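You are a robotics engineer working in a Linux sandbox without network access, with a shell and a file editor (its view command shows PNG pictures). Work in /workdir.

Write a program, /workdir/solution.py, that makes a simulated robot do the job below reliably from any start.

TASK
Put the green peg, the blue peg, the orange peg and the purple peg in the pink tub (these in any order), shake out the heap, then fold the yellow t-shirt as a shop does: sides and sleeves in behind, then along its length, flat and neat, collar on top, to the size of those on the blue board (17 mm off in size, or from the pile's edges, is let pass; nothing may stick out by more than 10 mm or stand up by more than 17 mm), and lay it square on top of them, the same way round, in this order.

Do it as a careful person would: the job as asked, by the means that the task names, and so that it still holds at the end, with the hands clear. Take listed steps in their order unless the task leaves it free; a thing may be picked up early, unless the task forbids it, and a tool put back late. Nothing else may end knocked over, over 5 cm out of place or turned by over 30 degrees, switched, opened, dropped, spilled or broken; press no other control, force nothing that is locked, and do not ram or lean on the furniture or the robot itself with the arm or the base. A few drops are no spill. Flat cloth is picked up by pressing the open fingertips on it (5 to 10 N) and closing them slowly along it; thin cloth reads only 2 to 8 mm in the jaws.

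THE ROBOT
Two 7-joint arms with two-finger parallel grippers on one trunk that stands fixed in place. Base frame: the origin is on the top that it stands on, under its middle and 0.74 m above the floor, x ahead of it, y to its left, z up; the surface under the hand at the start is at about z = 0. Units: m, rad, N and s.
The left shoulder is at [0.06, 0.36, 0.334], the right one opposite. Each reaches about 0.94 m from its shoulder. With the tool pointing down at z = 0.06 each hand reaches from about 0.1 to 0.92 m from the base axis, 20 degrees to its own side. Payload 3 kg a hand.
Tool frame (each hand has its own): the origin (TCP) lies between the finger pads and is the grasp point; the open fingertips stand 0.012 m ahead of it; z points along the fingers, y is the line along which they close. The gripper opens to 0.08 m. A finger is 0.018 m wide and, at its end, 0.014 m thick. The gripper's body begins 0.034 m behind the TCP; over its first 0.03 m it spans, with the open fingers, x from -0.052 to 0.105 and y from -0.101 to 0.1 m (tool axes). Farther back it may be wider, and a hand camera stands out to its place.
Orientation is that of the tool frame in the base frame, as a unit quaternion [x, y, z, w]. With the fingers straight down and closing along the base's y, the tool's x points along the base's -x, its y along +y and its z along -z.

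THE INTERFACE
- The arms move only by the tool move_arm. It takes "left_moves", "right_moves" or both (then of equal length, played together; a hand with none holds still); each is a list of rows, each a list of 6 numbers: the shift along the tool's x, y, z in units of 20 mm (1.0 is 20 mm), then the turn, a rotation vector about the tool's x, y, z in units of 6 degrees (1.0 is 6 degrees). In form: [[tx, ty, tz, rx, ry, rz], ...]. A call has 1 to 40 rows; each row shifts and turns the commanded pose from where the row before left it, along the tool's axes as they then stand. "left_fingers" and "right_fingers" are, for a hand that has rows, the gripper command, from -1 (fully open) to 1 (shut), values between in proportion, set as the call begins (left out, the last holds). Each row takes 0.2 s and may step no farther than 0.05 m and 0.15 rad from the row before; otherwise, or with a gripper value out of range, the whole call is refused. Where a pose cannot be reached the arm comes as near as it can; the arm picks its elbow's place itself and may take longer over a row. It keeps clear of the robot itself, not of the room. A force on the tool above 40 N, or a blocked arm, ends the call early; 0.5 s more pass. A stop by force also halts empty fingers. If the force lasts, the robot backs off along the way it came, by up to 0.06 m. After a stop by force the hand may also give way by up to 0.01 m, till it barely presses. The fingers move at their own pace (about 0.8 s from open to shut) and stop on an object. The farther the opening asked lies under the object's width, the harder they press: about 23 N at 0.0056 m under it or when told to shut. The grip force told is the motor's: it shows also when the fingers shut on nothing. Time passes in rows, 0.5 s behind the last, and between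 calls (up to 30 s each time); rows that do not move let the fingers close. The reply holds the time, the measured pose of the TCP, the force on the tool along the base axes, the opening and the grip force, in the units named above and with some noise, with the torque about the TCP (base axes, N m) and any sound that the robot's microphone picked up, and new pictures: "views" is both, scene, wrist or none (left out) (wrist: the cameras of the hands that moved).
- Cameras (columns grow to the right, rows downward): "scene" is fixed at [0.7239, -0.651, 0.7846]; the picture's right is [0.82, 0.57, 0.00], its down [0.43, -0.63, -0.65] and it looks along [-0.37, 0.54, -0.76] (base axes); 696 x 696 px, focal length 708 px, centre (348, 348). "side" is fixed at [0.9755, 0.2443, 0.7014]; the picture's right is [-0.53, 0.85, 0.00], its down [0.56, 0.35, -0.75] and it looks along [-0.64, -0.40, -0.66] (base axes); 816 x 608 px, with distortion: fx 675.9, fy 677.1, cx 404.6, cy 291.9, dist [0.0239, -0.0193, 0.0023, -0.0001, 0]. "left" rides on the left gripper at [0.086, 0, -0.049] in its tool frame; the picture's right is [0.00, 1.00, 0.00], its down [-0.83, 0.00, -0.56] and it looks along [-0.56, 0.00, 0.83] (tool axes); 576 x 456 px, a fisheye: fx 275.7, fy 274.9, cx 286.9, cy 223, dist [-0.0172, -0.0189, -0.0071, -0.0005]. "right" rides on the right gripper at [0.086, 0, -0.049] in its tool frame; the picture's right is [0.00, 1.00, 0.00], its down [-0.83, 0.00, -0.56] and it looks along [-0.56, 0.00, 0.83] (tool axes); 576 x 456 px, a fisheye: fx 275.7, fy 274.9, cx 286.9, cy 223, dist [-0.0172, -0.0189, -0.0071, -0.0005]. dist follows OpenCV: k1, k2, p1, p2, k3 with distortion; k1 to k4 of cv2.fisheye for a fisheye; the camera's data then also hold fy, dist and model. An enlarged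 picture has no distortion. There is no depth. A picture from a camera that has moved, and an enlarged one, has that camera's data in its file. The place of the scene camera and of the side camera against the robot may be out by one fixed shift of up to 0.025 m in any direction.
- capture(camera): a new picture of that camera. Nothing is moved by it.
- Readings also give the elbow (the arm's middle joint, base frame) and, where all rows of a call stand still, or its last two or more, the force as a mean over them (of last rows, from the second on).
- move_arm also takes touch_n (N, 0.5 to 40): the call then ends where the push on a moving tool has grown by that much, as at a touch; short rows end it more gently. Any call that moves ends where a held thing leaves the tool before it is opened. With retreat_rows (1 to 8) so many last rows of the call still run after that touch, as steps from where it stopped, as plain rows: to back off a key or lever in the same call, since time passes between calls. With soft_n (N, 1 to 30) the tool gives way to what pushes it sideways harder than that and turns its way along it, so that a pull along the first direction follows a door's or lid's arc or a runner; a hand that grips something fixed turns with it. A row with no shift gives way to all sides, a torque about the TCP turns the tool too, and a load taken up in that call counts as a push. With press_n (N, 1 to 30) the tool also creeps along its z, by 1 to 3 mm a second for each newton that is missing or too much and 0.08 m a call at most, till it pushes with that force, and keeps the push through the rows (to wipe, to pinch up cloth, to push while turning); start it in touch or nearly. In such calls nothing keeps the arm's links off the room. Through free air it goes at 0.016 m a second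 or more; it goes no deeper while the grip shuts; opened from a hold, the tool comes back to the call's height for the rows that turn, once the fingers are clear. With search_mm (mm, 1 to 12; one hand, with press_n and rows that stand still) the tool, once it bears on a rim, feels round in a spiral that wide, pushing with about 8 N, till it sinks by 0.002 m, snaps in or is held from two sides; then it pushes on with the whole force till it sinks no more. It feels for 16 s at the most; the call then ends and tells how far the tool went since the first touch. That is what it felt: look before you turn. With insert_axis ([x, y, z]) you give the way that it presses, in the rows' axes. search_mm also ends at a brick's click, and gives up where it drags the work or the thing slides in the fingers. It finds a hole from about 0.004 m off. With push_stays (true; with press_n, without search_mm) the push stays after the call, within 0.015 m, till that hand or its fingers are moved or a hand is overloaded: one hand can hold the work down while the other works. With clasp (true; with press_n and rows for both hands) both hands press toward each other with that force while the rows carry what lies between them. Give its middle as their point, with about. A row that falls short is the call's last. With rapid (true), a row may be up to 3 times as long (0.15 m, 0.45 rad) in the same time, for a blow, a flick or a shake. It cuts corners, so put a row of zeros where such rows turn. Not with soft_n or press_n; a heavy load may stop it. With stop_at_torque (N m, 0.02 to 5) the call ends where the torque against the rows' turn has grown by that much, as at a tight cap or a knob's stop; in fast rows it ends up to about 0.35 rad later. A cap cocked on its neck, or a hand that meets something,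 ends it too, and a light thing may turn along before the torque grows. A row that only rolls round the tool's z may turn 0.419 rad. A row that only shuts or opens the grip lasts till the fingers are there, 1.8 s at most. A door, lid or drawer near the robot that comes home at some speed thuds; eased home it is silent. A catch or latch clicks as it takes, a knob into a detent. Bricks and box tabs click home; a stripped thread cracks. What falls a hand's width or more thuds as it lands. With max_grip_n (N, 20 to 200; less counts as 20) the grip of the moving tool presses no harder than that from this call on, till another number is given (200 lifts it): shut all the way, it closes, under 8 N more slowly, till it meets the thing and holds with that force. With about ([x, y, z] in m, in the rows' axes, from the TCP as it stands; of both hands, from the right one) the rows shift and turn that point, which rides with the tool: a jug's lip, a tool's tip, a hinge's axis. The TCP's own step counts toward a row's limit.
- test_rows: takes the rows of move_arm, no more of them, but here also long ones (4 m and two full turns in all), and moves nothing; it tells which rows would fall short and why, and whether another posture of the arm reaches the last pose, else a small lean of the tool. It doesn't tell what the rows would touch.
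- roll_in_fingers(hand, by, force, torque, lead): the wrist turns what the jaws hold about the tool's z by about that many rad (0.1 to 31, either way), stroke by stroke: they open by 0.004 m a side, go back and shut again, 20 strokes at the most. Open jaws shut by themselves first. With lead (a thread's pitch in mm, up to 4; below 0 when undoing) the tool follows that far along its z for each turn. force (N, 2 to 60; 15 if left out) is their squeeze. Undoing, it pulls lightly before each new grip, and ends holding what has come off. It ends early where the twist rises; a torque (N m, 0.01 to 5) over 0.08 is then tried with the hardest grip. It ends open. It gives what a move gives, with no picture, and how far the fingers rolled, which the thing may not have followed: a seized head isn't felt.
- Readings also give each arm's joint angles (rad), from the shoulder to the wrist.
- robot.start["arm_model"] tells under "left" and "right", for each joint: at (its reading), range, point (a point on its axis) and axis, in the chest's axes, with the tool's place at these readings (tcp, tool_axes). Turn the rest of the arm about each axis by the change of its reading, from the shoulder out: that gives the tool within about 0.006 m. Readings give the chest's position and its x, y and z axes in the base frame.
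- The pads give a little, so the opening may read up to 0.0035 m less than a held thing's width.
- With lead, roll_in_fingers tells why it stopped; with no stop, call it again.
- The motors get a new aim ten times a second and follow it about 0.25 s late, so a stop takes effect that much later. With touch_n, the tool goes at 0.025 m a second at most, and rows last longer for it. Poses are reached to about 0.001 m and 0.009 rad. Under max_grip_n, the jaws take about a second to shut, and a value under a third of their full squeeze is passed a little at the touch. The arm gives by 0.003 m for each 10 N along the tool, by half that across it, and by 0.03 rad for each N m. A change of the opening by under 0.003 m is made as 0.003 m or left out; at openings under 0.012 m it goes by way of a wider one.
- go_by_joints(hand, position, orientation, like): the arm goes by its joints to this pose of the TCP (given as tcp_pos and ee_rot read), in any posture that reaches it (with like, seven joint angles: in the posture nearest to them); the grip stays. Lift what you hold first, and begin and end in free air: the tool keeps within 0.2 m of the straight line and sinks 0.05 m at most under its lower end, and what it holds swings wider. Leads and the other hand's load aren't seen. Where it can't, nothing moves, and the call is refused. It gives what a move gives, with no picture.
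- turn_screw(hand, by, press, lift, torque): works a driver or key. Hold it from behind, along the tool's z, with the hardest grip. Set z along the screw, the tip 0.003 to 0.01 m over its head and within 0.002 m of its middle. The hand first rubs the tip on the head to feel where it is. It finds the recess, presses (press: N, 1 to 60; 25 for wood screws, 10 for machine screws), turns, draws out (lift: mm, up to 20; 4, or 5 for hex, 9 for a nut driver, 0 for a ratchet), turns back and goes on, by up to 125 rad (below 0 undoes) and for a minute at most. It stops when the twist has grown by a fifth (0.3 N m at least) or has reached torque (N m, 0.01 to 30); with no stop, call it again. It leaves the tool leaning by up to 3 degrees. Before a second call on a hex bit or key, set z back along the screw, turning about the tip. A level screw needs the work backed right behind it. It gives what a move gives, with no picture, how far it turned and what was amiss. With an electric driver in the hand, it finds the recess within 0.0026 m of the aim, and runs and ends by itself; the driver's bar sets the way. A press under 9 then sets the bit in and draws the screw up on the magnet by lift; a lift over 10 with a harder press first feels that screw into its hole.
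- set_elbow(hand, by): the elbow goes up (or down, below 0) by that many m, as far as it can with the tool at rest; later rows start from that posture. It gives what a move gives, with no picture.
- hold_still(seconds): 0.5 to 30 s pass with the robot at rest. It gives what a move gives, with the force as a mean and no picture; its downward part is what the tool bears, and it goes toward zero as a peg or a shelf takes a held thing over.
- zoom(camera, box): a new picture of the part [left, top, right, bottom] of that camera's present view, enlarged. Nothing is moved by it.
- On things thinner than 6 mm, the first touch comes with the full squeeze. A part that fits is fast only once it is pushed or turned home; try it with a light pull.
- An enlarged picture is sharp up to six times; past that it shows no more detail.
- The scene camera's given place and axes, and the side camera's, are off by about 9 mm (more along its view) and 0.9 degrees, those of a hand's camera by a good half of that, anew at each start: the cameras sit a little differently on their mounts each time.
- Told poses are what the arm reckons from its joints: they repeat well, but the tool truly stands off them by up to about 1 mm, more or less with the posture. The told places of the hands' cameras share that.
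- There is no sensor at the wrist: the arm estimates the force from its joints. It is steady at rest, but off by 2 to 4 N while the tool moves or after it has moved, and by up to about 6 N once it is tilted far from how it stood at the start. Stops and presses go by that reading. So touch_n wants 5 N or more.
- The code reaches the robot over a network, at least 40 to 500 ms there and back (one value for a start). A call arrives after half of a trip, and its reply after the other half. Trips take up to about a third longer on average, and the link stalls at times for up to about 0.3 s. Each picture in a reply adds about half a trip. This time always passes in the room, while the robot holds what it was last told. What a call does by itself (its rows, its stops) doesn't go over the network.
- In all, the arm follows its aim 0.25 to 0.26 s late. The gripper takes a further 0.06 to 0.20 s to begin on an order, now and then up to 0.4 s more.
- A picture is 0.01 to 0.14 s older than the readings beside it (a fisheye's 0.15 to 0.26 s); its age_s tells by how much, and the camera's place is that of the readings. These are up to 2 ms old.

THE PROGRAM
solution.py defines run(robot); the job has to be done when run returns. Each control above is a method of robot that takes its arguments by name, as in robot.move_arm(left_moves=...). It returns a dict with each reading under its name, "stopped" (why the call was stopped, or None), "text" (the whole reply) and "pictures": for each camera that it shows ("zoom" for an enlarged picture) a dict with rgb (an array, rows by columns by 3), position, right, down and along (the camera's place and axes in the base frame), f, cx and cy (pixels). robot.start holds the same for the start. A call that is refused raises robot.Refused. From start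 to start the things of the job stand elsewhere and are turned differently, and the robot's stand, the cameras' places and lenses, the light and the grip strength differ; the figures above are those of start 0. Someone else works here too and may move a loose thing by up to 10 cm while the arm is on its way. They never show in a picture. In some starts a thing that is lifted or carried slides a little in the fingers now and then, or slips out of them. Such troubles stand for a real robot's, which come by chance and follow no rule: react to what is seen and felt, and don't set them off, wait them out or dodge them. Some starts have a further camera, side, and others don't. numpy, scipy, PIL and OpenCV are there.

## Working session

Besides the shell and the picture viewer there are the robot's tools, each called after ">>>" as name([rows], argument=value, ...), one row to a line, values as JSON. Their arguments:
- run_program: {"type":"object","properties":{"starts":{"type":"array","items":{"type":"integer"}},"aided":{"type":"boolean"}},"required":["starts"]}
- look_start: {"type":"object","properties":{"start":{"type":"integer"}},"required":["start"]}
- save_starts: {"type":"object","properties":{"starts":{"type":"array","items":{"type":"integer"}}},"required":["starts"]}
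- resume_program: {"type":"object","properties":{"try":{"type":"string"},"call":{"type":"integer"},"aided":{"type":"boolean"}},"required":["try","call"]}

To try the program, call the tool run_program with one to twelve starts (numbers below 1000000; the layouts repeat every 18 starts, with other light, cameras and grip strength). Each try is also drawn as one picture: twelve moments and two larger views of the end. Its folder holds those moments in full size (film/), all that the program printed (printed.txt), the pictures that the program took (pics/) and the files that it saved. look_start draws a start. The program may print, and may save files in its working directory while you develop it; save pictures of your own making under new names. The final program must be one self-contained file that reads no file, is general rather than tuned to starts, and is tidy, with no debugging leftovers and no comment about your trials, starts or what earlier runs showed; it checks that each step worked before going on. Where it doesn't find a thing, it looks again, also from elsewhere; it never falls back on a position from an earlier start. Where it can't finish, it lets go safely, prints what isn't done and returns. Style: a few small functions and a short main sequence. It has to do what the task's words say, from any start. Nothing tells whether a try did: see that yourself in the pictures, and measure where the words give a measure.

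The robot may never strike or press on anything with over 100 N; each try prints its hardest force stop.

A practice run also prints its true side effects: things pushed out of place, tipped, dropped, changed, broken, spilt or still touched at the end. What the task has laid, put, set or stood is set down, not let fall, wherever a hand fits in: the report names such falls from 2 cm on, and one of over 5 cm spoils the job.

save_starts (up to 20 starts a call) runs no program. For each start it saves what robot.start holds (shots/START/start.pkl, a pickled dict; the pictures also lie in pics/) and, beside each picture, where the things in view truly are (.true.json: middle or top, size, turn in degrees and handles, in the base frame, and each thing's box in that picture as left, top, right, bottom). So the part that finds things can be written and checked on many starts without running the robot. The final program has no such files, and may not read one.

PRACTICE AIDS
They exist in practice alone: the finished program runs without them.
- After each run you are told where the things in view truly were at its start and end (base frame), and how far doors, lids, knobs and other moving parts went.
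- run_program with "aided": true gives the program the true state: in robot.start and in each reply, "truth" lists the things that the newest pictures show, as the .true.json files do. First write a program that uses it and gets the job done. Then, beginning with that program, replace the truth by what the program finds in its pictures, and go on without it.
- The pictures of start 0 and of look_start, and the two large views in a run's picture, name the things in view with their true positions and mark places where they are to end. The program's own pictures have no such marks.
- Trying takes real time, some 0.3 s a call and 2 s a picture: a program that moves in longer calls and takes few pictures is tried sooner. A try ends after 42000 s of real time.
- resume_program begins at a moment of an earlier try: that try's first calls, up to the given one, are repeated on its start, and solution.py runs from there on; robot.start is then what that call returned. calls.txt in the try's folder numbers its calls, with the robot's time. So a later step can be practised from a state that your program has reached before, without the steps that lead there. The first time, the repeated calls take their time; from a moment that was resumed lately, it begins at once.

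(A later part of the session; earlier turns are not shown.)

```bash
cd /workdir; cat src/p6_cloth.py
```

```text
# ---------------------------------------------------------------- seeing the shirt

K = dict(e1=0.014, e2=0.0, flare=0.008, w_hem=-0.018, w_sh=-0.011, gap=0.05, len_gap=0.055, length=0.0, nose=-0.002, lay_z=0.033,
         inset_l=0.015, inset_r=0.013, lean0=15, seq=0)


class Outline:
    """The shirt as it lies, measured along an axis from collar to hem and across it to the left."""

    def __init__(self, view, middle, yaw, z=0.005):
        grid = grid_about(middle, 0.34, yaw)
        yellow = view.shows(grid, z, "yellow")
        found = blobs(opened(yellow == 1, 1), 1500)
        if not found:
            raise Trouble("the shirt isn't in sight")
        cloth = ndimage.binary_fill_holes(closed(found[0], 3))
        rim = cv2.dilate(np.pad(cloth, 2).astype("u1"), disc(2)) > 0
        self.whole = not np.isnan(np.pad(yellow, 2, constant_values=np.nan)[rim]).any()
        self.front_up = (opened(view.shows(grid, z, "blue", "board") == 1, 1) & cloth).sum() * CELL ** 2 > 0.001
        self.points = grid[cloth]
        self.middle = self.points.mean(0)
        self.turn_to(yaw)

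    def turn_to(self, yaw):
        self.yaw, self.axes = yaw, heading(np.array([yaw, yaw + 90]))
        self.along, self.across = self.axes @ self.points.T

    def place(self, along, across):
        return np.array([along, across]) @ self.axes

    def ends(self, across, width=0.012):
        """Where the cloth begins and ends along the axis, on a line beside it."""
        band = self.along[abs(self.across - across) < width / 2]
        if len(band) == 0:
            raise Trouble("the shirt isn't as it was laid")
        return np.array([band.min(), band.max()])

    def sides(self, first, last):
        """The right and left edges at each centimetre between two distances from the hem."""
        hem = np.percentile(self.along, 99.5)
        bands = [self.across[abs(hem - self.along - station) < 0.003] for station in np.arange(first, last, 0.01)]
        if min(map(len, bands)) == 0:
            raise Trouble("the shirt isn't as it was laid")
        return np.array([[band.min(), band.max()] for band in bands])

    def square_up(self, first, last, weights=(0.5, 0.5)):
        """Turn the axis along the side edges between two distances from the hem; gives the edges."""
        for _ in range(2):
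            edge = self.sides(first, last) @ weights
            self.turn_to(self.yaw - np.degrees(np.arctan(np.polyfit(np.arange(len(edge)) * 0.01, edge, 1)[0])))
        return np.median(self.sides(first, last), 0)

    def hem(self, yaw):
        """The right and left corners of a square end that faces about toward yaw, or None."""
        for _ in range(3):
            right, left = (self.points[np.argmax(self.points @ heading(yaw + turn))] for turn in (-45, 45))
            span, yaw = norm(left - right), bearing(left - right) - 90
        along, across = heading(np.array([yaw, yaw + 90])) @ (self.points - (left + right) / 2).T
        end = (along > -0.07) & (along < -0.01)
        filled = (end & (abs(across) < span / 2 - 0.01)).sum() * CELL ** 2 / (0.06 * (span - 0.02))
        square = filled > 0.9 and along.max() < 0.025 and abs(across[end]).max() < span / 2 + 0.03
        return (right, left) if square and 0.14 < span < 0.345 else None

    def tip(self, yaw, radius=0.035):
        """The middle of the cloth round its farthest point in a direction."""
        farthest = self.points[np.argmax(self.points @ heading(yaw))]
        return self.points[norm(self.points - farthest) < radius].mean(0)

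    def long_axis(self):
        """The bearing of the shirt's long axis, toward the left arm."""
        yaw = bearing(np.linalg.eigh(np.cov(self.points.T))[1][:, 1])
        return near(yaw, bearing(SHOULDER["left"][:2] - self.middle) + 10)


def see_shirt(work, middle, yaw):
    """The shirt's outline from right over it; looks all over the table if it isn't near the middle given."""
    for _ in range(4):
        try:
            shirt = Outline(work.look(middle), middle, yaw)
            if shirt.whole and norm(shirt.middle - middle) < 0.12:
                return shirt
            middle = shirt.middle
        except Trouble:
            middle = shirt_place(work.survey(SURVEY[2::-1]))
    raise Trouble("the shirt isn't in full view")


def see_pile(work):
    work.pile = Pile([work.look(work.pile.middle, 0.2, 0.42)], work.pile)
    return work.pile


def shirt_place(views):
    found = blobs(covered(views, TABLE, 0.02, "yellow"), 1000)
    if not found:
        raise Trouble("the shirt isn't in sight")
    return TABLE[found[0]].mean(0)


# ---------------------------------------------------------------- handling cloth

PINCH_Z = 0.0125
SIDES = {"left": 1, "right": -1}
PINCH = {1: (2, 0.04, 20)}


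def check_hold(arms, hands):
    if not all(arms.holds(hand) and arms.opening(hand) < 0.03 for hand in hands):
        raise Trouble("the cloth isn't in the fingers")


def pinching(point, yaw, pitch=0.0, roll=0.0):
    """Waypoints over a point of the cloth and on it."""
    return [pose_at(point, z, yaw, pitch, roll) for z in (0.1, PINCH_Z)]


def nip(arms, poses, gap, thickness):
    """Press the open fingertips on the cloth and shut them; again, wider and harder, if layers are missed."""
    for hand, pose in poses.items():
        pitch = np.radians(pose[4])
        stiffer = np.interp(norm(pose[:2] - SHOULDER[hand][:2]), [0.3, 0.5], [0.001, 0])
        pose[2] += 0.012 * (np.cos(pitch) - 1) + 0.009 * abs(np.sin(pitch)) + stiffer
    arms.follow({hand: [raised(pose, pose[2] + rise) for rise in (0.03, 0.012, 0.005, 0.002, 0)] for hand, pose in poses.items()})
    arms.shut(poses, max_grip_n=25)
    for more in (1, 2):
        thin = {hand: pose for hand, pose in poses.items() if arms.opening(hand) < thickness}
        if thin:
            arms.follow({hand: [pose] * 5 + [raised(pose, pose[2] - 0.001 * more)] for hand, pose in thin.items()},
                        opening=gap + 0.008 * more)
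            arms.shut(thin)
    check_hold(arms, poses)


def pinch(work, plans, gap, thickness=0.0006):
    """Pinch the cloth as the first fit plan begins; gives the rest of its ways."""
    ways = work.approach(plans, gap)
    nip(work.arms, {hand: way[1] for hand, way in ways.items()}, gap, thickness)
    return part(ways, 2)


def leaning(yaw, toward, lean):
    """Yaw, pitch and roll of a hand whose body leans toward a bearing."""
    return np.r_[yaw, lean * heading(yaw - toward)]


def laying(end, travel, drop, yaw, z, lean=25.0, stroke=0.045):
    """Waypoints that lay cloth which hangs by drop so that the fingers finish at end, stroke it, and rise."""
    way = [pose_at(end - heading(travel) * (h - z), h, yaw) for h in np.linspace(drop, 0.06, 3 if drop > 0.2 else 2)]
    beyond, tilt = end + stroke * heading(travel), leaning(yaw, travel, lean)
    return way + [pose_at(end, z, *tilt), pose_at(beyond, z, *tilt), pose_at(beyond, 0.12, yaw)]


def lay_down(arms, ways, opening=0.016):
    """Follow the ways to the third last waypoint, open there, and stroke the held edge flat on the way out."""
    arms.follow(part(ways, 0, -2), step=0.04)
    arms.follow({hand: [way[-3]] * 2 + [*np.linspace(way[-3], way[-2], 5), way[-2] + [0, 0, 0.03, 0, 0, 0], way[-1]]
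                 for hand, way in ways.items()}, opening=opening)


def shake(arms, yaw):
    """Flick what hangs between the hands to and fro."""
    offsets = [np.r_[out * heading(yaw), up, 0, 0, 0] for out, up in
               ((0.055, 0.045), (-0.045, 0), (0.055, 0.045), (-0.045, 0), (0.035, 0.04), (0, 0), (0, 0))]
    arms.play({hand: arms.pose(hand) + offsets for hand in HANDS}, rapid=True)
    check_hold(arms, HANDS)


# ---------------------------------------------------------------- shaking out

Site = namedtuple("Site", "hem yaw middle")
# A t-shirt's rough outline, from the middle of its hem, and where the hands will work on it.
SHIRT = np.array([[along, side * across] for side in (1, -1) for along, across in
                  [(0, 0), (0, 0.08), (0, 0.156), (-0.06, 0.156), (-0.12, 0.156), (-0.18, 0.156), (-0.27, 0.2),
                   (-0.33, 0.2), (-0.39, 0.125), (-0.44, 0.055), (-0.15, 0.06), (-0.3, 0.08)]])
STANCES = [((-0.44, 0.14, 0.5), (-0.44, -0.14, 0.5)), ((0, 0.14, 0.02), (0, -0.14, 0.02)),
           ((0, 0.09, 0.02), (-0.395, 0.09, 0.02)), ((0, -0.09, 0.02), (-0.395, -0.09, 0.02))]


def choose_site(table):
    """The place with the most room for the flat shirt, in reach of both hands."""
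    hems, best = TABLE[::3, ::3][table.room[::3, ::3] > 0.01], []
    for yaw in range(-10, 91, 5):
        axes = heading(np.array([yaw, yaw + 90]))
        score = table.read(table.room, hems[:, None] + SHIRT @ axes).min(1).clip(None, 0.06)
        top = np.argsort(-score)[:400]
        for stance in STANCES:
            poses = {hand: np.c_[hems[top] + place[:2] @ axes, np.tile([place[2], 0, 0, 0], (len(top), 1))]
                     for hand, place in zip(HANDS, np.array(stance))}
            for hand, pose in poses.items():
                pose[:, 3] = bearing(pose[:, :2] - SHOULDER[hand][:2]) + WRIST_MIDDLE[hand]
                score[top] = np.min([score[top], reach_margin(hand, pose) + 0.03, norm(pose[:, :2]) - 0.15], 0)
            score[top] = np.minimum(score[top], arms_apart(poses) + 0.03)
        best.append((score[top].max(), yaw, hems[top[score[top].argmax()]]))
    _, yaw, hem = max(best, key=lambda entry: entry[0])
    return Site(hem, yaw, hem - 0.22 * heading(yaw))


def pull_out(work, heap, site):
    """Draw the heap's end toward the left hand; gives where the heap's middle then lies."""
    yaw = heap.long_axis()
    tip, tail = heap.tip(yaw), heap.tip(yaw + 180)
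    ends = grid_about(tip, 0.3, cell=0.01).reshape(-1, 2)
    ends = ends[(abs(norm(ends - tip) - 0.24) < 0.02) & (norm(ends - tail) > min(0.35, norm(tip - tail) + 0.2))]
    score = [work.table.read(work.table.room, tip + (ends - tip) * share) - 0.05 for share in (0.5, 0.75, 1)]
    for hand in HANDS:
        out = norm(ends - SHOULDER[hand][:2])
        score += [0.76 - out, out - 0.27]
    end = ends[np.argmax(np.min(score, 0))]
    drawn = yaw + wrap(bearing(end - heap.middle) - yaw)
    way = [*pinching(tip, yaw), pose_at(tip, 0.06, yaw), pose_at((tip + end) / 2, 0.12, (yaw + drawn) / 2),
           *laying(end, drawn, 0.06, drawn, 0.024, 0, 0.03)[1:]]
    lay_down(work.arms, pinch(work, either_hand(work.table, way, PINCH), 0.05), 0.04)
    return (end + tail) / 2


def two_ends(shirt):
    """For each hand, the end of the shirt on its side."""
    return {hand: shirt.tip(shirt.long_axis() + 90 - 90 * side) for hand, side in SIDES.items()}


def spread(work, drawn, site):
    """Lift the shirt by its two ends, stretch it, shake it, and lay it down toward the robot."""
    arms, ways, (along, across) = work.arms, {}, heading(np.array([site.yaw, site.yaw + 90]))
    start, yaw = site.yaw + 90 + wrap(drawn.long_axis() - site.yaw - 90), site.yaw + 90
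    for (hand, side), tip in zip(SIDES.items(), two_ends(drawn).values()):
        held = site.hem - 0.13 * along + side * 0.165 * across
        ways[hand] = [*pinching(tip, start), pose_at(tip, 0.2, start),
                      pose_at(0.7 * tip + 0.3 * held, 0.42, 0.7 * start + 0.3 * yaw), pose_at(held, 0.42 - 0.015 * side, yaw),
                      *(pose_at(site.hem + out * along + side * wide * across, z, yaw) for out, wide, z in
                        ((0, 0.23, 0.33 - 0.015 * side), (-0.17, 0.21, 0.17), (-0.33, 0.17, 0.04), (-0.33, 0.17, 0.04), (-0.33, 0.17, 0.13)))]
    ways = pinch(work, fitted(work.table, ways, PINCH), 0.05)
    arms.follow(part(ways, 0, 3))
    check_hold(arms, HANDS)
    arms.follow({hand: [way[2] + np.r_[SIDES[hand] * 0.05 * across, 0, 0, 0, 0]] for hand, way in ways.items()})
    arms.follow({hand: [way[2] + np.r_[SIDES[hand] * 0.085 * across, 0, 0, 0, 0]] for hand, way in ways.items()}, step=0.01, touch_n=5)
    span = (arms.pose("left") - arms.pose("right"))[:2] @ across - 0.015
    for hand, way in ways.items():
        out = SIDES[hand] * (way[2:, :2] - site.hem) @ across
        way[2:, :2] += np.outer(SIDES[hand] * (np.minimum(np.r_[span, out[1:]], span / 2) - out), across)
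    arms.follow(part(ways, 2, 3))
    shake(arms, site.yaw)
    lay_down(arms, part(ways, 3), 0.05)
    return site.middle + 0.03 * along


def lay_flat(work, shirt, site):
    """Lift the shirt by its hem's corners, shake it, and lay it out with the collar toward the robot."""
    arms, ways, grips = work.arms, {}, {}
    right, left = shirt.hem(site.yaw)
    shirt.turn_to(site.yaw + wrap(bearing(left - right) - 90 - site.yaw))
    for (hand, side), corner in zip(SIDES.items(), (left, right)):
        across = corner @ shirt.axes[1] - side * 0.016
        grips[hand] = shirt.place(shirt.ends(across)[1] - 0.005, across)
    span, along = norm(grips["left"] - grips["right"]) - 0.003, heading(site.yaw)
    for hand, side in SIDES.items():
        end = site.hem + side * heading(site.yaw + 90) * span / 2 - 0.026 * along
        ways[hand] = [*pinching(grips[hand], shirt.yaw + 90), pose_at(grips[hand] - 0.12 * shirt.axes[0], 0.25, shirt.yaw + 90),
                      pose_at(end - 0.3 * along, 0.5, site.yaw + 90), *laying(end, site.yaw, 0.47, site.yaw + 90, 0.023)]
    ways = pinch(work, fitted(work.table, ways, PINCH), 0.045)
    arms.follow(part(ways, 0, 2))
    shake(arms, site.yaw)
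    lay_down(arms, part(ways, 2))
    return site.middle


# ---------------------------------------------------------------- folding

def side_plans(table, shirt, side, at_hem, at_shoulder, beyond):
    """Plans that lift the shirt on a line along it, so that its side hangs, and lay it back with the side underneath.

    The line is laid a little beyond where it lay, which draws the body taut."""
    grips = {"left": shirt.place(shirt.ends(at_hem)[1] - 0.014, at_hem),
             "right": shirt.place(shirt.ends(at_shoulder)[0] + 0.02, at_shoulder)}
    out = side * shirt.axes[1]
    return fitted(table, {hand: [*pinching(grip, shirt.yaw), pose_at(grip - 0.015 * out, 0.06, shirt.yaw),
                                 *laying(grip + beyond * out, shirt.yaw + 90 * side, 0.16, shirt.yaw, 0.026)]
                          for hand, grip in grips.items()}, PINCH)


def fold_first_side(work, shirt, site):
    """Fold the side that has more room, and draw the shirt that way if the other side needs it."""
    middle, half, options = shirt.square_up(0.03, 0.2).mean(), work.pile.size[1] / 2 - 0.007, []
    for shift, side in itertools.product((0, 0.015, 0.03), (1, -1)):
        first = side_plans(work.table, shirt, side, middle + side * (half - K["flare"]), middle + side * half, K["e1"] + shift)
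        moved = copy.copy(shirt)
        moved.points = shirt.points + side * (shift + 0.015) * shirt.axes[1]
        moved.turn_to(shirt.yaw)
        line = middle + side * (shift + 0.015 - half)
        options.append((max(first[0].lack, side_plans(work.table, moved, -side, line, line, K["e2"])[0].lack), first))
        if options[-1][0] < 0.002:
            break
    lay_down(work.arms, pinch(work, min(options, key=lambda option: round(option[0], 3))[1], K["gap"], 0.0029))
    return shirt.middle


def fold_second_side(work, shirt, site):
    """Fold the side whose sleeve still shows, to the width of the pile."""
    body, chest = np.median(shirt.sides(0.03, 0.2), 0), shirt.sides(0.27, 0.35)
    side = 1 if chest[:, 1].max() - body[1] > body[0] - chest[:, 0].min() else -1
    done = (1 - side) // 2
    shirt.square_up(0.01, 0.39, np.eye(2)[done])
    at_hem, at_shoulder = (np.median(shirt.sides(first, first + 0.06)[:, done]) for first in (0.02, 0.33))
    plans = side_plans(work.table, shirt, side, at_hem + side * (work.pile.size[1] + K["w_hem"]), at_shoulder + side * (work.pile.size[1] + K["w_sh"]), K["e2"])
    lay_down(work.arms, pinch(work, plans, K["gap"], 0.0029))
    return shirt.middle


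def stack_plans(table, strip, pile):
    """Plans that lift the strip on the line of its last fold and lay it on the pile, the hem's half underneath.

    The hands lean so as to pass each other and the arm's base; where that won't do, the left one grips farther in."""
    line = np.percentile(strip.along, 0.02) + pile.size[0] + K["length"]
    from_hem = np.percentile(strip.along, 99.5) - line
    edges = np.median(strip.sides(from_hem - 0.02, from_hem + 0.02), 0)
    middle = np.median(strip.sides(from_hem, from_hem + 0.17).mean(1))
    yaw, drop = strip.yaw + wrap(pile.yaw - strip.yaw), pile.size[0] - K["len_gap"] / 2 - K["nose"]
    end = drop - pile.size[0] / 2
    tilts = {"left": [yaw + 90, -10, 35], "right": [yaw + 90, -35, -15]}
    stations = [(-drop - 0.003, drop + 0.045), *np.linspace((-drop, drop + 0.005), (-0.045, 0.06), 4),
                (0, K["lay_z"]), (0.04, K["lay_z"]), (0.04, 0.12)]
    for inset in (0, 0.012, 0.024):
        ways = {}
        for hand, across, lean in (("left", edges[1] - K["inset_l"] - inset, K["lean0"]), ("right", edges[0] + K["inset_r"], 22)):
            grip, tilt = strip.place(line, across), [strip.yaw + 90, -lean, 0]
            track = pile.middle + (across - middle) * heading(yaw + 90)
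            first = pinching(grip, *tilt)
            if K["seq"] and hand == "left":
                first = [pose_at(grip + 0.07 * strip.axes[1], 0.1, strip.yaw + 90)] * 2 + [raised(first[0], 0.06), first[1]]
            elif K["seq"]:
                first += [pose_at(grip, 0.03, strip.yaw + 90, -25, -20)] * 2
            ways[hand] = [*first, pose_at(grip, 0.08, *first[-1][3:]), pose_at(grip, 0.3, *first[-1][3:]),
                          *(pose_at(track + (end + along) * heading(yaw), pile.top + z, *tilts[hand]) for along, z in stations)]
            ways[hand].insert(-8, np.mean(ways[hand][-9:-7], 0))
        ways["right"][-1][:2] -= 0.05 * heading(yaw + 90)
        count = len(ways["left"])
        firm = {index: (0.1, 0.08, 0.02) for index in range(count - 8, count - 5)}
        yield from fitted(table, ways, {**PINCH, **firm, **({3: (2, 0.1, (20, 0.02))} if K["seq"] else {})})


def stack(work, strip, site):
    """Fold the strip along its length, laying it on the pile as it doubles."""
    strip.square_up(0.03, 0.38)
    pile = see_pile(work)
    ways = pinch(work, stack_plans(work.table, strip, pile), K["len_gap"], 0.004)
    work.arms.follow(part(ways, 0, 4), step=0.04)
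    check_hold(work.arms, HANDS)
    lay_down(work.arms, part(ways, 4), 0.02)
    return pile.middle


def next_step(shirt, site):
    """What the shirt needs next, going by how it lies."""
    hem = shirt.hem(site.yaw)
    if hem and shirt.front_up and 0.415 < np.ptp(shirt.along) < 0.48 and abs(wrap(bearing(hem[1] - hem[0]) - 90 - site.yaw)) < 25:
        width = np.ptp(shirt.square_up(0.03, 0.2))
        for least, most, step in ((0.29, 0.34, fold_first_side), (0.215, 0.28, fold_second_side), (0.15, 0.215, stack)):
            if least < width <= most:
                return step
    if hem and norm(hem[1] - hem[0]) > 0.265:
        return lay_flat
    ends = two_ends(shirt)
    in_reach = all(norm(end - SHOULDER[hand][:2]) < 0.82 for hand, end in ends.items())
    return spread if in_reach and norm(ends["left"] - ends["right"]) > 0.27 else pull_out


def fold_shirt(work, views):
    """Look at the shirt and do what it needs next, till it is on the pile."""
    work.pile = Pile(views)
    work.arms.table = Table(views, work.pile)
    site, middle = choose_site(work.table), shirt_place(views)
    see_pile(work)
    for _ in range(K.get("rounds", 8)):
        try:
            shirt = see_shirt(work, middle, site.yaw)
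            step = next_step(shirt, site)
            middle = step(work, shirt, site)
            if step is stack:
                return work.look(middle, 0.2, 0.42)
        except Trouble as trouble:
            print(f"Looking again: {trouble}.")
            work.let_go()


def run(robot):
    work = Work(robot)
    views, left_out = put_pegs_away(work)
    fold_shirt(work, views)
```

```bash
cd /workdir; cat src/p1_core.py; cat src/p4_work.py
```

```text
"""Put four pegs in a tub, shake out a t-shirt, fold it and lay it on a pile.

A pose is [x, y, z, yaw, pitch, roll] (m, degrees). With no pitch or roll the fingers point down and close along
yaw + 90, and the hand's camera looks toward yaw; a positive pitch raises the camera's side.
"""
import copy
import itertools
import re
from collections import namedtuple
from contextlib import suppress

import cv2
import numpy as np
from scipy import ndimage
from scipy.optimize import least_squares
from scipy.spatial.transform import Rotation

HANDS = ("left", "right")
SHOULDER = {"left": np.array([0.06, 0.36, 0.334]), "right": np.array([0.06, -0.36, 0.334])}
WRIST_MIDDLE = {"left": -47, "right": 45}  # yaw, from the arm's bearing, in the middle of the last joint's range
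PARK = {"left": np.array([0.3, 0.66, 0.32, 0, 0, 0]), "right": np.array([0.38, -0.58, 0.32, 15, 0, 0])}
DOWN = Rotation.from_quat([0, 1, 0, 0])
LENS = np.array([0.086, 0, -0.049])
TRAVEL_Z = 0.15
FOLDED = 0.228  # the least distance of a wrist from its shoulder
# Spheres (x, y, z, radius; tool frame) that enclose a gripper and its wrist.
HAND_SPHERES = np.array([[0, y, -0.066, 0.04] for y in (-0.07, -0.025, 0.025, 0.07)]
                        + [[0, 0, z, 0.055] for z in (-0.13, -0.19, -0.25)]
                        + [[0, y, -0.01, 0.025] for y in (-0.025, 0.025)]
                        + [[0.08, 0, -0.06, 0.035], [-0.028, 0, -0.055, 0.03], [-0.058, 0, -0.13, 0.04]])
# The mast and the arms' bases as upright posts with round tops: x, y, height, radius.
POSTS = np.array([[0, 0, 0.05, 0.055], [0, 0, 0.9, 0.03]]
                 + [[0.06, y, *size] for y in (0.36, -0.36) for size in ((0.1, 0.108), (0.36, 0.075))])
# Points on the underside of a gripper's body, camera and fingers.
UNDERSIDE = np.array([[x, y, -0.034] for x in (-0.022, 0.022) for y in np.linspace(-0.101, 0.101, 11)]
                     + [[x, y, -0.06] for x in (-0.032, 0.032) for y in np.linspace(-0.101, 0.101, 5)]
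                     + [[x, y, -0.034] for x in (-0.052, 0.05, 0.08, 0.105) for y in (-0.022, 0.022)]
                     + [[x, y, 0.003] for x in (-0.009, 0.009) for y in (-0.028, 0, 0.028)])


class Trouble(Exception):
    """A step did not go as planned."""


# ---------------------------------------------------------------- geometry

def heading(degrees):
    return np.stack([np.cos(np.radians(degrees)), np.sin(np.radians(degrees))], -1)


def bearing(vector):
    return np.degrees(np.arctan2(vector[..., 1], vector[..., 0]))


def wrap(degrees):
    return (degrees + 180) % 360 - 180


def near(yaw, other):
    """The same line as yaw, counted nearest to another bearing."""
    return other + wrap(2 * (yaw - other)) / 2


def norm(vectors):
    return np.linalg.norm(vectors, axis=-1)


def unit(vectors):
    return vectors / (norm(vectors)[..., None] + 1e-12)


def pose_at(xy, z, yaw=0.0, pitch=0.0, roll=0.0):
    return np.array([xy[0], xy[1], z, yaw, pitch, roll], float)


def raised(pose, z):
    return pose_at(pose, z, *pose[3:])


def rotation(poses):
    return Rotation.from_euler("ZYX", poses[..., 3:], degrees=True) * DOWN


def on_tool(poses, points):
    """Base coordinates of points that ride with the tool, for each pose."""
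    return poses[:, None, :3] + np.einsum("nij,kj->nki", rotation(poses).as_matrix(), points)


def wrist_turn(hand, poses):
    """How far the last joint stands from the middle of its range."""
    return poses[..., 3] - bearing(poses[..., :2] - SHOULDER[hand][:2]) - WRIST_MIDDLE[hand]


def unwound(hand, pose):
    """The same pose with its yaw counted within the last joint's range."""
    turn = wrist_turn(hand, pose)
    return pose + [0, 0, 0, wrap(turn) - turn, 0, 0]


def arm_joints(hand, poses):
    """With the elbow up: the wrist's centre and the elbow, from the shoulder, and the last joint's turn."""
    frames = rotation(poses).as_matrix()
    axis = frames[..., 2]
    flange = poses[:, :3] - 0.207 * axis - SHOULDER[hand]
    forearm = unit(flange * [1, 1, 0]) - [0, 0, 0.3]
    for _ in range(3):
        offset = unit(forearm - axis * np.sum(forearm * axis, 1, keepdims=True))
        wrist = flange - 0.088 * offset
        along = np.clip((norm(wrist) ** 2 - 0.0476) / (2 * norm(wrist)), -0.32, 0.32)[:, None]
        up = unit([0, 0, 1] - unit(wrist) * unit(wrist)[:, 2:])
        elbow = unit(wrist) * along + up * np.sqrt(0.3266 ** 2 - along ** 2)
        forearm = unit(wrist - elbow) + 0.1 * up
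    turn = -bearing(-np.einsum("ni,nij->nj", offset, frames)[:, :2] * [1, -1]) - WRIST_MIDDLE[hand]
    return wrist, elbow, wrist_turn(hand, poses) + wrap(turn - wrist_turn(hand, poses))


def reach_margin(hand, poses):
    """About how many metres the poses lie inside what the arm reaches."""
    wrist, _, turn = arm_joints(hand, poses)
    return np.min([norm(wrist) - FOLDED, 0.7 - norm(wrist), (155 - abs(turn)) / 500, (78 - abs(poses[:, 4])) / 100], 0)


def arm_spheres(hand, poses):
    """Centres and radii of spheres round the hand and the forearm."""
    wrist, elbow = arm_joints(hand, poses)[:2]
    forearm = SHOULDER[hand] + wrist[:, None] + np.linspace(0, 1, 5)[:, None] * (elbow - wrist)[:, None]
    return (np.concatenate([on_tool(poses, HAND_SPHERES[:, :3]), forearm], 1),
            np.concatenate([HAND_SPHERES[:, 3], [0.075] * 5]))


def arms_apart(paths):
    """The distance between the two arms at each step of their paths."""
    (left, left_radii), (right, right_radii) = (arm_spheres(hand, paths[hand]) for hand in HANDS)
    squares = norm(left)[..., None] ** 2 + norm(right)[:, None] ** 2 - 2 * left @ right.swapaxes(1, 2)
    return (np.sqrt(abs(squares)) - left_radii[:, None] - right_radii).min((1, 2))


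def body_margin(poses):
    """The distance of a gripper from the mast and from the arms' bases."""
    centres = on_tool(poses, HAND_SPHERES[:, :3])[:, :, None]
    offsets = centres - np.concatenate([np.broadcast_to(POSTS[:, :2], centres.shape[:2] + (len(POSTS), 2)),
                                        np.minimum(centres[..., 2:], POSTS[:, 2:3])], -1)
    return (norm(offsets) - POSTS[:, 3] - HAND_SPHERES[:, 3:]).min((1, 2))


def part(ways, first, last=None):
    return {hand: way[first:last] for hand, way in ways.items()}


def interpolate(waypoints, step=0.048, turn=0.145):
    """Rows for each hand from its first waypoint through the others, the hands keeping time."""
    rows = {hand: [] for hand in waypoints}
    for legs in zip(*(zip(way[:-1], way[1:]) for way in waypoints.values())):
        need = max(max(norm(b[:3] - a[:3]) / step, np.radians(np.hypot(*(b - a)[4:]) + abs(b[3] - a[3])) / turn)
                   for a, b in legs)
        for hand, (a, b) in zip(waypoints, legs):
            rows[hand] += list(np.linspace(a, b, max(1, int(np.ceil(need))) + 1)[1:])
    return {hand: np.array(path) for hand, path in rows.items()}


def swing(hand, start, end):
    """Waypoints through free air: up, round the shoulder, and down."""
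    a, b = (np.r_[norm(p[:2] - SHOULDER[hand][:2]), bearing(p[:2] - SHOULDER[hand][:2]), max(p[2], TRAVEL_Z), p[3:]]
            for p in (start, end))
    arc = [pose_at(SHOULDER[hand][:2] + p[0] * heading(p[1]), *p[2:]) for p in np.linspace(a, b, 3)]
    return [start] + arc + [end]


def camera_at(hand, position, yaw, pitch=22):
    """The pose that puts the hand's camera at a position."""
    pose = pose_at(position, position[2], yaw, pitch)
    pose[:3] -= rotation(pose).apply(LENS)
    return unwound(hand, pose)


# ---------------------------------------------------------------- moving

class Arms:
    """The robot's two arms; every move is checked before and after."""

    def __init__(self, robot):
        self.robot, self.state, self.table = robot, robot.start, None

    def pose(self, hand):
        angles = (Rotation.from_quat(self.state[hand + "_ee_rot"]) * DOWN.inv()).as_euler("ZYX", degrees=True)
        return unwound(hand, np.r_[self.state[hand + "_tcp_pos"], angles])

    def opening(self, hand):
        return self.state[hand + "_finger_gap"]

    def clear(self, paths):
        """Whether the arms stay apart, or come no closer than at the ends of their paths."""
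        count = len(next(iter(paths.values())))
        gaps = arms_apart({hand: np.vstack([self.pose(hand), paths.get(hand, [self.pose(hand)] * count)]) for hand in HANDS})
        return gaps.min() > min(0.013, gaps[0], gaps[-1]) - 0.003

    def rows(self, paths):
        """Paths of poses as the robot's rows."""
        rows = {}
        for hand, path in paths.items():
            poses = np.vstack([self.pose(hand), path])
            turns = rotation(poses)
            shifts = turns[:-1].inv().apply(np.diff(poses[:, :3], axis=0)) / 0.02
            rows[hand + "_moves"] = np.c_[shifts, (turns[:-1].inv() * turns[1:]).as_rotvec(True) / 6].tolist()
        return rows

    def holds(self, hand):
        return self.opening(hand) > 0.0006 and self.state[hand + "_grip_force"] > 3

    def route(self, waypoints, step=0.048):
        """Rows through waypoints; they rise over things, and bulge where an arm would fold too tightly."""
        paths = interpolate({hand: [self.pose(hand), *way] for hand, way in waypoints.items()}, step)
        for hand, path in paths.items():
            cramp = (FOLDED - norm(arm_joints(hand, path[:-1])[0])).clip(0) if len(path) > 1 else np.zeros(0)
            path[:-1, :2] += 1.2 * cramp[:, None] * unit(path[:-1, :2] - SHOULDER[hand][:2])
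            path[:, 2] -= self.table.headroom(path).clip(None, 0) if self.table else 0
        return interpolate({hand: [self.pose(hand), *path] for hand, path in paths.items()}, 0.049, 0.148)

    def shortfall(self, waypoints):
        """About how far the arms would fall short of waypoints; nothing moves."""
        for step in (0.048, 0.06, 0.08, 0.12, 0.3):
            paths = interpolate({hand: [self.pose(hand), *way] for hand, way in waypoints.items()}, step, 3 * step)
            if all(len(path) <= 40 for path in paths.values()):
                break
        text = self.robot.test_rows(**self.rows(part(paths, 0, 40)))["text"]
        return sum(0.004 * rows.count(",") + float(metres) + 0.1 * float(radians) for rows, metres, radians
                   in re.findall(r"short: row ([\d, ]+).*?by ([\d.]+) m and ([\d.]+) rad", text))

    def raise_elbows(self, hands):
        for hand in hands:
            sag = SHOULDER[hand][2] + arm_joints(hand, self.pose(hand)[None])[1][0, 2] - self.state[hand + "_elbow"][2]
            if sag > 0.035:
                self.state = self.robot.set_elbow(hand=hand, by=float(sag + 0.02))

    def play(self, paths, opening=None, views="none", **options):
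        """Run rows of poses, past any that are just out of reach; raise Trouble where the arms don't get there."""
        for _ in range(6):
            count = len(next(iter(paths.values())))
            fingers = {hand + "_fingers": float(np.clip(1 - opening / 0.04, -1, 1)) for hand in paths if opening is not None}
            try:
                self.state = self.robot.move_arm(**self.rows(part(paths, 0, 40)), **fingers, **options,
                                                 views=views if count <= 40 else "none")
            except self.robot.Refused as refusal:
                raise Trouble(f"a move was refused: {refusal}")
            if self.state["stopped"]:
                if "touch_n" in options or opening == 0:
                    return
                raise Trouble(f"a move was stopped: {self.state['stopped']}")
            done = min([int(row) for row in re.findall(r"as far as the arm can: row (\d+)", self.state["text"])] + [count, 40])
            miss = max(norm(self.pose(hand)[:3] - path[done - 1, :3]) for hand, path in paths.items())
            if done == count and miss < 0.012:
                return
            if done == count or miss > 0.03:
                break
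            self.raise_elbows(paths)
            paths = interpolate({hand: [self.pose(hand), *path[done:]] for hand, path in paths.items()}, 0.0499, 0.149)
        raise Trouble("a place is out of reach")

    def follow(self, waypoints, step=0.048, **options):
        self.play(self.route(waypoints, step), **options)

    def shut(self, hands, **options):
        """Shut the fingers and wait for their grip."""
        for _ in range(4):
            self.play({hand: np.tile(self.pose(hand), (3, 1)) for hand in hands}, opening=0, **options)
            if all(self.state[hand + "_grip_force"] > 6 for hand in hands):
                return

    def travel(self, goals, **options):
        """Take empty hands through free air, together or else one after the other."""
        ways = {hand: swing(hand, self.pose(hand), goal) for hand, goal in goals.items()}
        for waits in [None, *ways]:
            timed = {hand: way if waits is None else [way[0]] * 4 + way if hand == waits else way + [way[-1]] * 4
                     for hand, way in ways.items()}
            paths = self.route({hand: way[1:] + [way[-1]] for hand, way in timed.items()})
            if self.clear(paths):
                return self.play(paths, **options)
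        if all(goal is PARK[hand] for hand, goal in goals.items()):
            raise Trouble("the arms are in each other's way")
        self.travel(PARK)
        paths = self.route({hand: swing(hand, self.pose(hand), goal)[1:] + [goal] for hand, goal in goals.items()})
        if not self.clear(paths):
            raise Trouble("the arms are in each other's way")
        self.play(paths, **options)


# ---------------------------------------------------------------- the workplace

Plan = namedtuple("Plan", "ways lack cost")
SURVEY = [{"left": ((0.36, 0.22, 0.70), 0, 18), "right": ((0.36, -0.30, 0.70), 0, 18)},
          {"left": ((0.42, 0.52, 0.50), 20, 22), "right": ((0.46, 0.00, 0.36), 30, 15)},
          {"left": ((0.46, 0.02, 0.36), -30, 15), "right": ((0.33, -0.46, 0.45), -20, 22)},
          {"left": ((0.62, 0.12, 0.42), -180, 20), "right": ((0.46, -0.50, 0.42), 90, 18)},
          {"left": ((0.44, 0.40, 0.45), -90, 12), "right": ((0.66, -0.16, 0.42), 180, 20)}]


def margins(table, paths):
    """For each step of the hands' paths, how far it is from each thing that limits it."""
    limits = [(arms_apart(paths) - 0.008) / 3] if len(paths) == 2 else []
    for hand, poses in paths.items():
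        limits += [reach_margin(hand, poses), body_margin(poses), table.headroom(poses)]
    return np.stack(limits, -1)


def tilted(table, ways, grasps, spare):
    """Tilt the waypoints as little and as smoothly as lets the arms reach them and keep clear.

    Grasps tells, by waypoint, how firmly its yaw, pitch and roll are held."""
    poses = np.stack(list(ways.values()), 1)
    count, size = len(poses), 3 * len(ways)
    blend = np.array([np.interp(np.arange(0, count - 0.9, 0.5), range(count), row) for row in np.eye(count)]).T
    samples = np.einsum("sn,nhk->shk", blend, poses)
    held = np.tile([0.06, 0.025, 0.025], (count, len(ways)))
    for index, firmness in grasps.items():
        held[index] = np.ravel([np.broadcast_to(value, len(ways)) for value in firmness], "F")
    smooth = np.diff(np.eye(count), axis=0) * 0.004 / (0.015 + norm(np.diff(poses[:, 0, :3], axis=0)))[:, None]
    stiffness = np.vstack([np.diag(held.ravel()), np.kron(smooth, np.eye(size))])

    def lacks(tilts, probes=np.zeros((1, size))):
        probed = np.tile(samples, (len(probes), 1, 1))
        probed[..., 3:] += (blend @ tilts.reshape(count, size) + probes[:, None]).reshape(len(probed), -1, 3)
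        return 1000 * (spare - margins(table, dict(zip(ways, probed.swapaxes(0, 1))))).clip(0).reshape(len(probes), len(blend), -1)

    def slopes(tilts):
        probed = lacks(tilts, 0.2 * np.eye(size + 1, size))
        return np.vstack([np.einsum("vsk,sn->sknv", (probed[:-1] - probed[-1]) / 0.2, blend).reshape(-1, tilts.size), stiffness])

    fit = least_squares(lambda tilts: np.r_[lacks(tilts).ravel(), stiffness @ tilts], np.zeros(count * size), slopes,
                        x_scale=15, ftol=1e-3, max_nfev=60)
    poses[..., 3:] += fit.x.reshape(count, -1, 3)
    return Plan(dict(zip(ways, poses.swapaxes(0, 1))), max(lacks(fit.x).max() / 1000 - spare, 0), fit.cost)


def fitted(table, ways, grasps, spare=0.005):
    """Plans, the best first, for either way round of each hand on waypoints that fix only the line of closing."""
    turned = {}
    for hand, way in ways.items():
        both = [np.array(way), np.array(way) * [1, 1, 1, 1, -1, -1] + [0, 0, 0, 180, 0, 0]]
        both = [way - [0, 0, 0, 360 * np.round(wrist_turn(hand, way).mean() / 360), 0, 0] for way in both]
        turns = [abs(wrist_turn(hand, way)).max() for way in both]
        turned[hand] = [both[i] for i in np.argsort(turns) if turns[i] <= max(175, min(turns))]
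    plans = [tilted(table, dict(zip(ways, choice)), grasps, spare) for choice in itertools.product(*turned.values())]
    return sorted(plans, key=lambda plan: round(plan.cost))


def either_hand(table, way, grasps):
    """Plans for one hand or the other, the one with the most to spare first."""
    return sorted((plan for hand in HANDS for plan in fitted(table, {hand: way}, grasps)), key=lambda plan: (
        round(plan.cost), -min(reach_margin(hand, poses).min() for hand, poses in plan.ways.items())))


class Work:
    """The arms, the cameras, and what is known of the table."""

    def __init__(self, robot):
        self.robot, self.arms, self.eyes, self.pile = robot, Arms(robot), Eyes(), None

    @property
    def table(self):
        return self.arms.table

    def survey(self, stations):
        """Pictures from both hands at each station."""
        views = []
        for station in stations:
            self.arms.travel({hand: camera_at(hand, *place) for hand, place in station.items()}, views="wrist")
            views += [self.eyes.view(self.arms.state, hand) for hand in HANDS]
        return views

    def go(self, goals, **options):
        """Take these hands to their goals, and the other one out of the way."""
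        self.arms.travel({**PARK, **goals}, **options)

    def look(self, middle, half=0.3, z=0.5):
        """An enlarged picture from over a place."""
        stands = [(hand, camera_at(hand, np.r_[middle + 0.03 * heading(yaw), z], yaw))
                  for hand in sorted(HANDS, key=lambda hand: abs(norm(middle - SHOULDER[hand][:2]) - 0.45))
                  for yaw in bearing(middle - SHOULDER[hand][:2]) + np.array([0, -30, 30, -60, 60, -90, 90])]
        hand, pose = max(stands, key=lambda stand: margins(self.table, {
            hand: pose[None] for hand, pose in [*PARK.items(), stand]}).min().clip(None, 0.02))
        self.go({hand: pose}, views="wrist")
        view = self.eyes.view(self.arms.state, hand)
        rim = view.pixels(np.c_[middle + half * heading(np.arange(0, 360, 15)), np.zeros(24)])
        rim = rim[rim[:, 0] > 0]
        box = [*np.floor(rim.min(0)).astype(int).tolist(), *np.ceil(rim.max(0)).astype(int).tolist()]
        return View(self.eyes, hand, self.robot.zoom(camera=hand, box=box)["pictures"]["zoom"], view.tool)

    def let_go(self):
        """Set what the hands hold down on a free place near by, open them, and raise them."""
        arms = self.arms
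        held = {hand: arms.pose(hand) for hand in HANDS if arms.holds(hand)}
        with suppress(Trouble):
            if held and self.table and min(pose[2] for pose in held.values()) > 0.035:
                middle, free = np.mean(list(held.values()), 0), TABLE[self.table.room > 0.7 * self.table.room.max()]
                shift, z = free[np.argmin(norm(free - middle[:2]))] - middle[:2], max(middle[2], TRAVEL_Z)
                over = {hand: pose_at(pose[:2] + shift, z, *pose[3:]) for hand, pose in held.items()}
                arms.follow({hand: [raised(held[hand], z), pose, raised(pose, 0.05)] for hand, pose in over.items()})
                arms.follow({hand: [raised(pose, 0.021)] for hand, pose in over.items()}, touch_n=8)
        for hand in held:
            with suppress(Trouble):
                arms.follow({hand: [arms.pose(hand)] * 3}, opening=0.035)
        for hand in HANDS:
            with suppress(Trouble):
                if arms.pose(hand)[2] < TRAVEL_Z - 0.01:
                    arms.follow({hand: [raised(arms.pose(hand), TRAVEL_Z)]})

    def ready(self, plan, opening):
        """Go to a plan's beginning; gives how far the arms would fall short from there."""
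        try:
            self.go({hand: way[0] for hand, way in plan.ways.items()}, opening=opening)
        except Trouble:
            return 1
        self.arms.raise_elbows(plan.ways)
        return self.arms.shortfall(plan.ways)

    def approach(self, plans, opening):
        """Go to the beginning of the first plan that has room and is in reach, else of the nearest miss; gives its ways."""
        tight, tried = [], []
        for plan in plans:
            if plan.lack > 0.002:
                tight.append(plan)
            elif len(tried) < 4:
                tried.append((self.ready(plan, opening), plan))
                if tried[-1][0] < 0.004:
                    return plan.ways
        for plan in sorted((plan for plan in tight if plan.lack < 0.025), key=lambda plan: plan.lack)[:3]:
            tried.append((self.ready(plan, opening), plan))
            if tried[-1][0] < 0.004:
                return plan.ways
        shortfall, plan = min(tried, key=lambda entry: entry[0], default=(1, None))
        if shortfall > 0.03 or plan is not tried[-1][1] and self.ready(plan, opening) > 0.03:
            raise Trouble("there is no room for the hands")
        return plan.ways
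```

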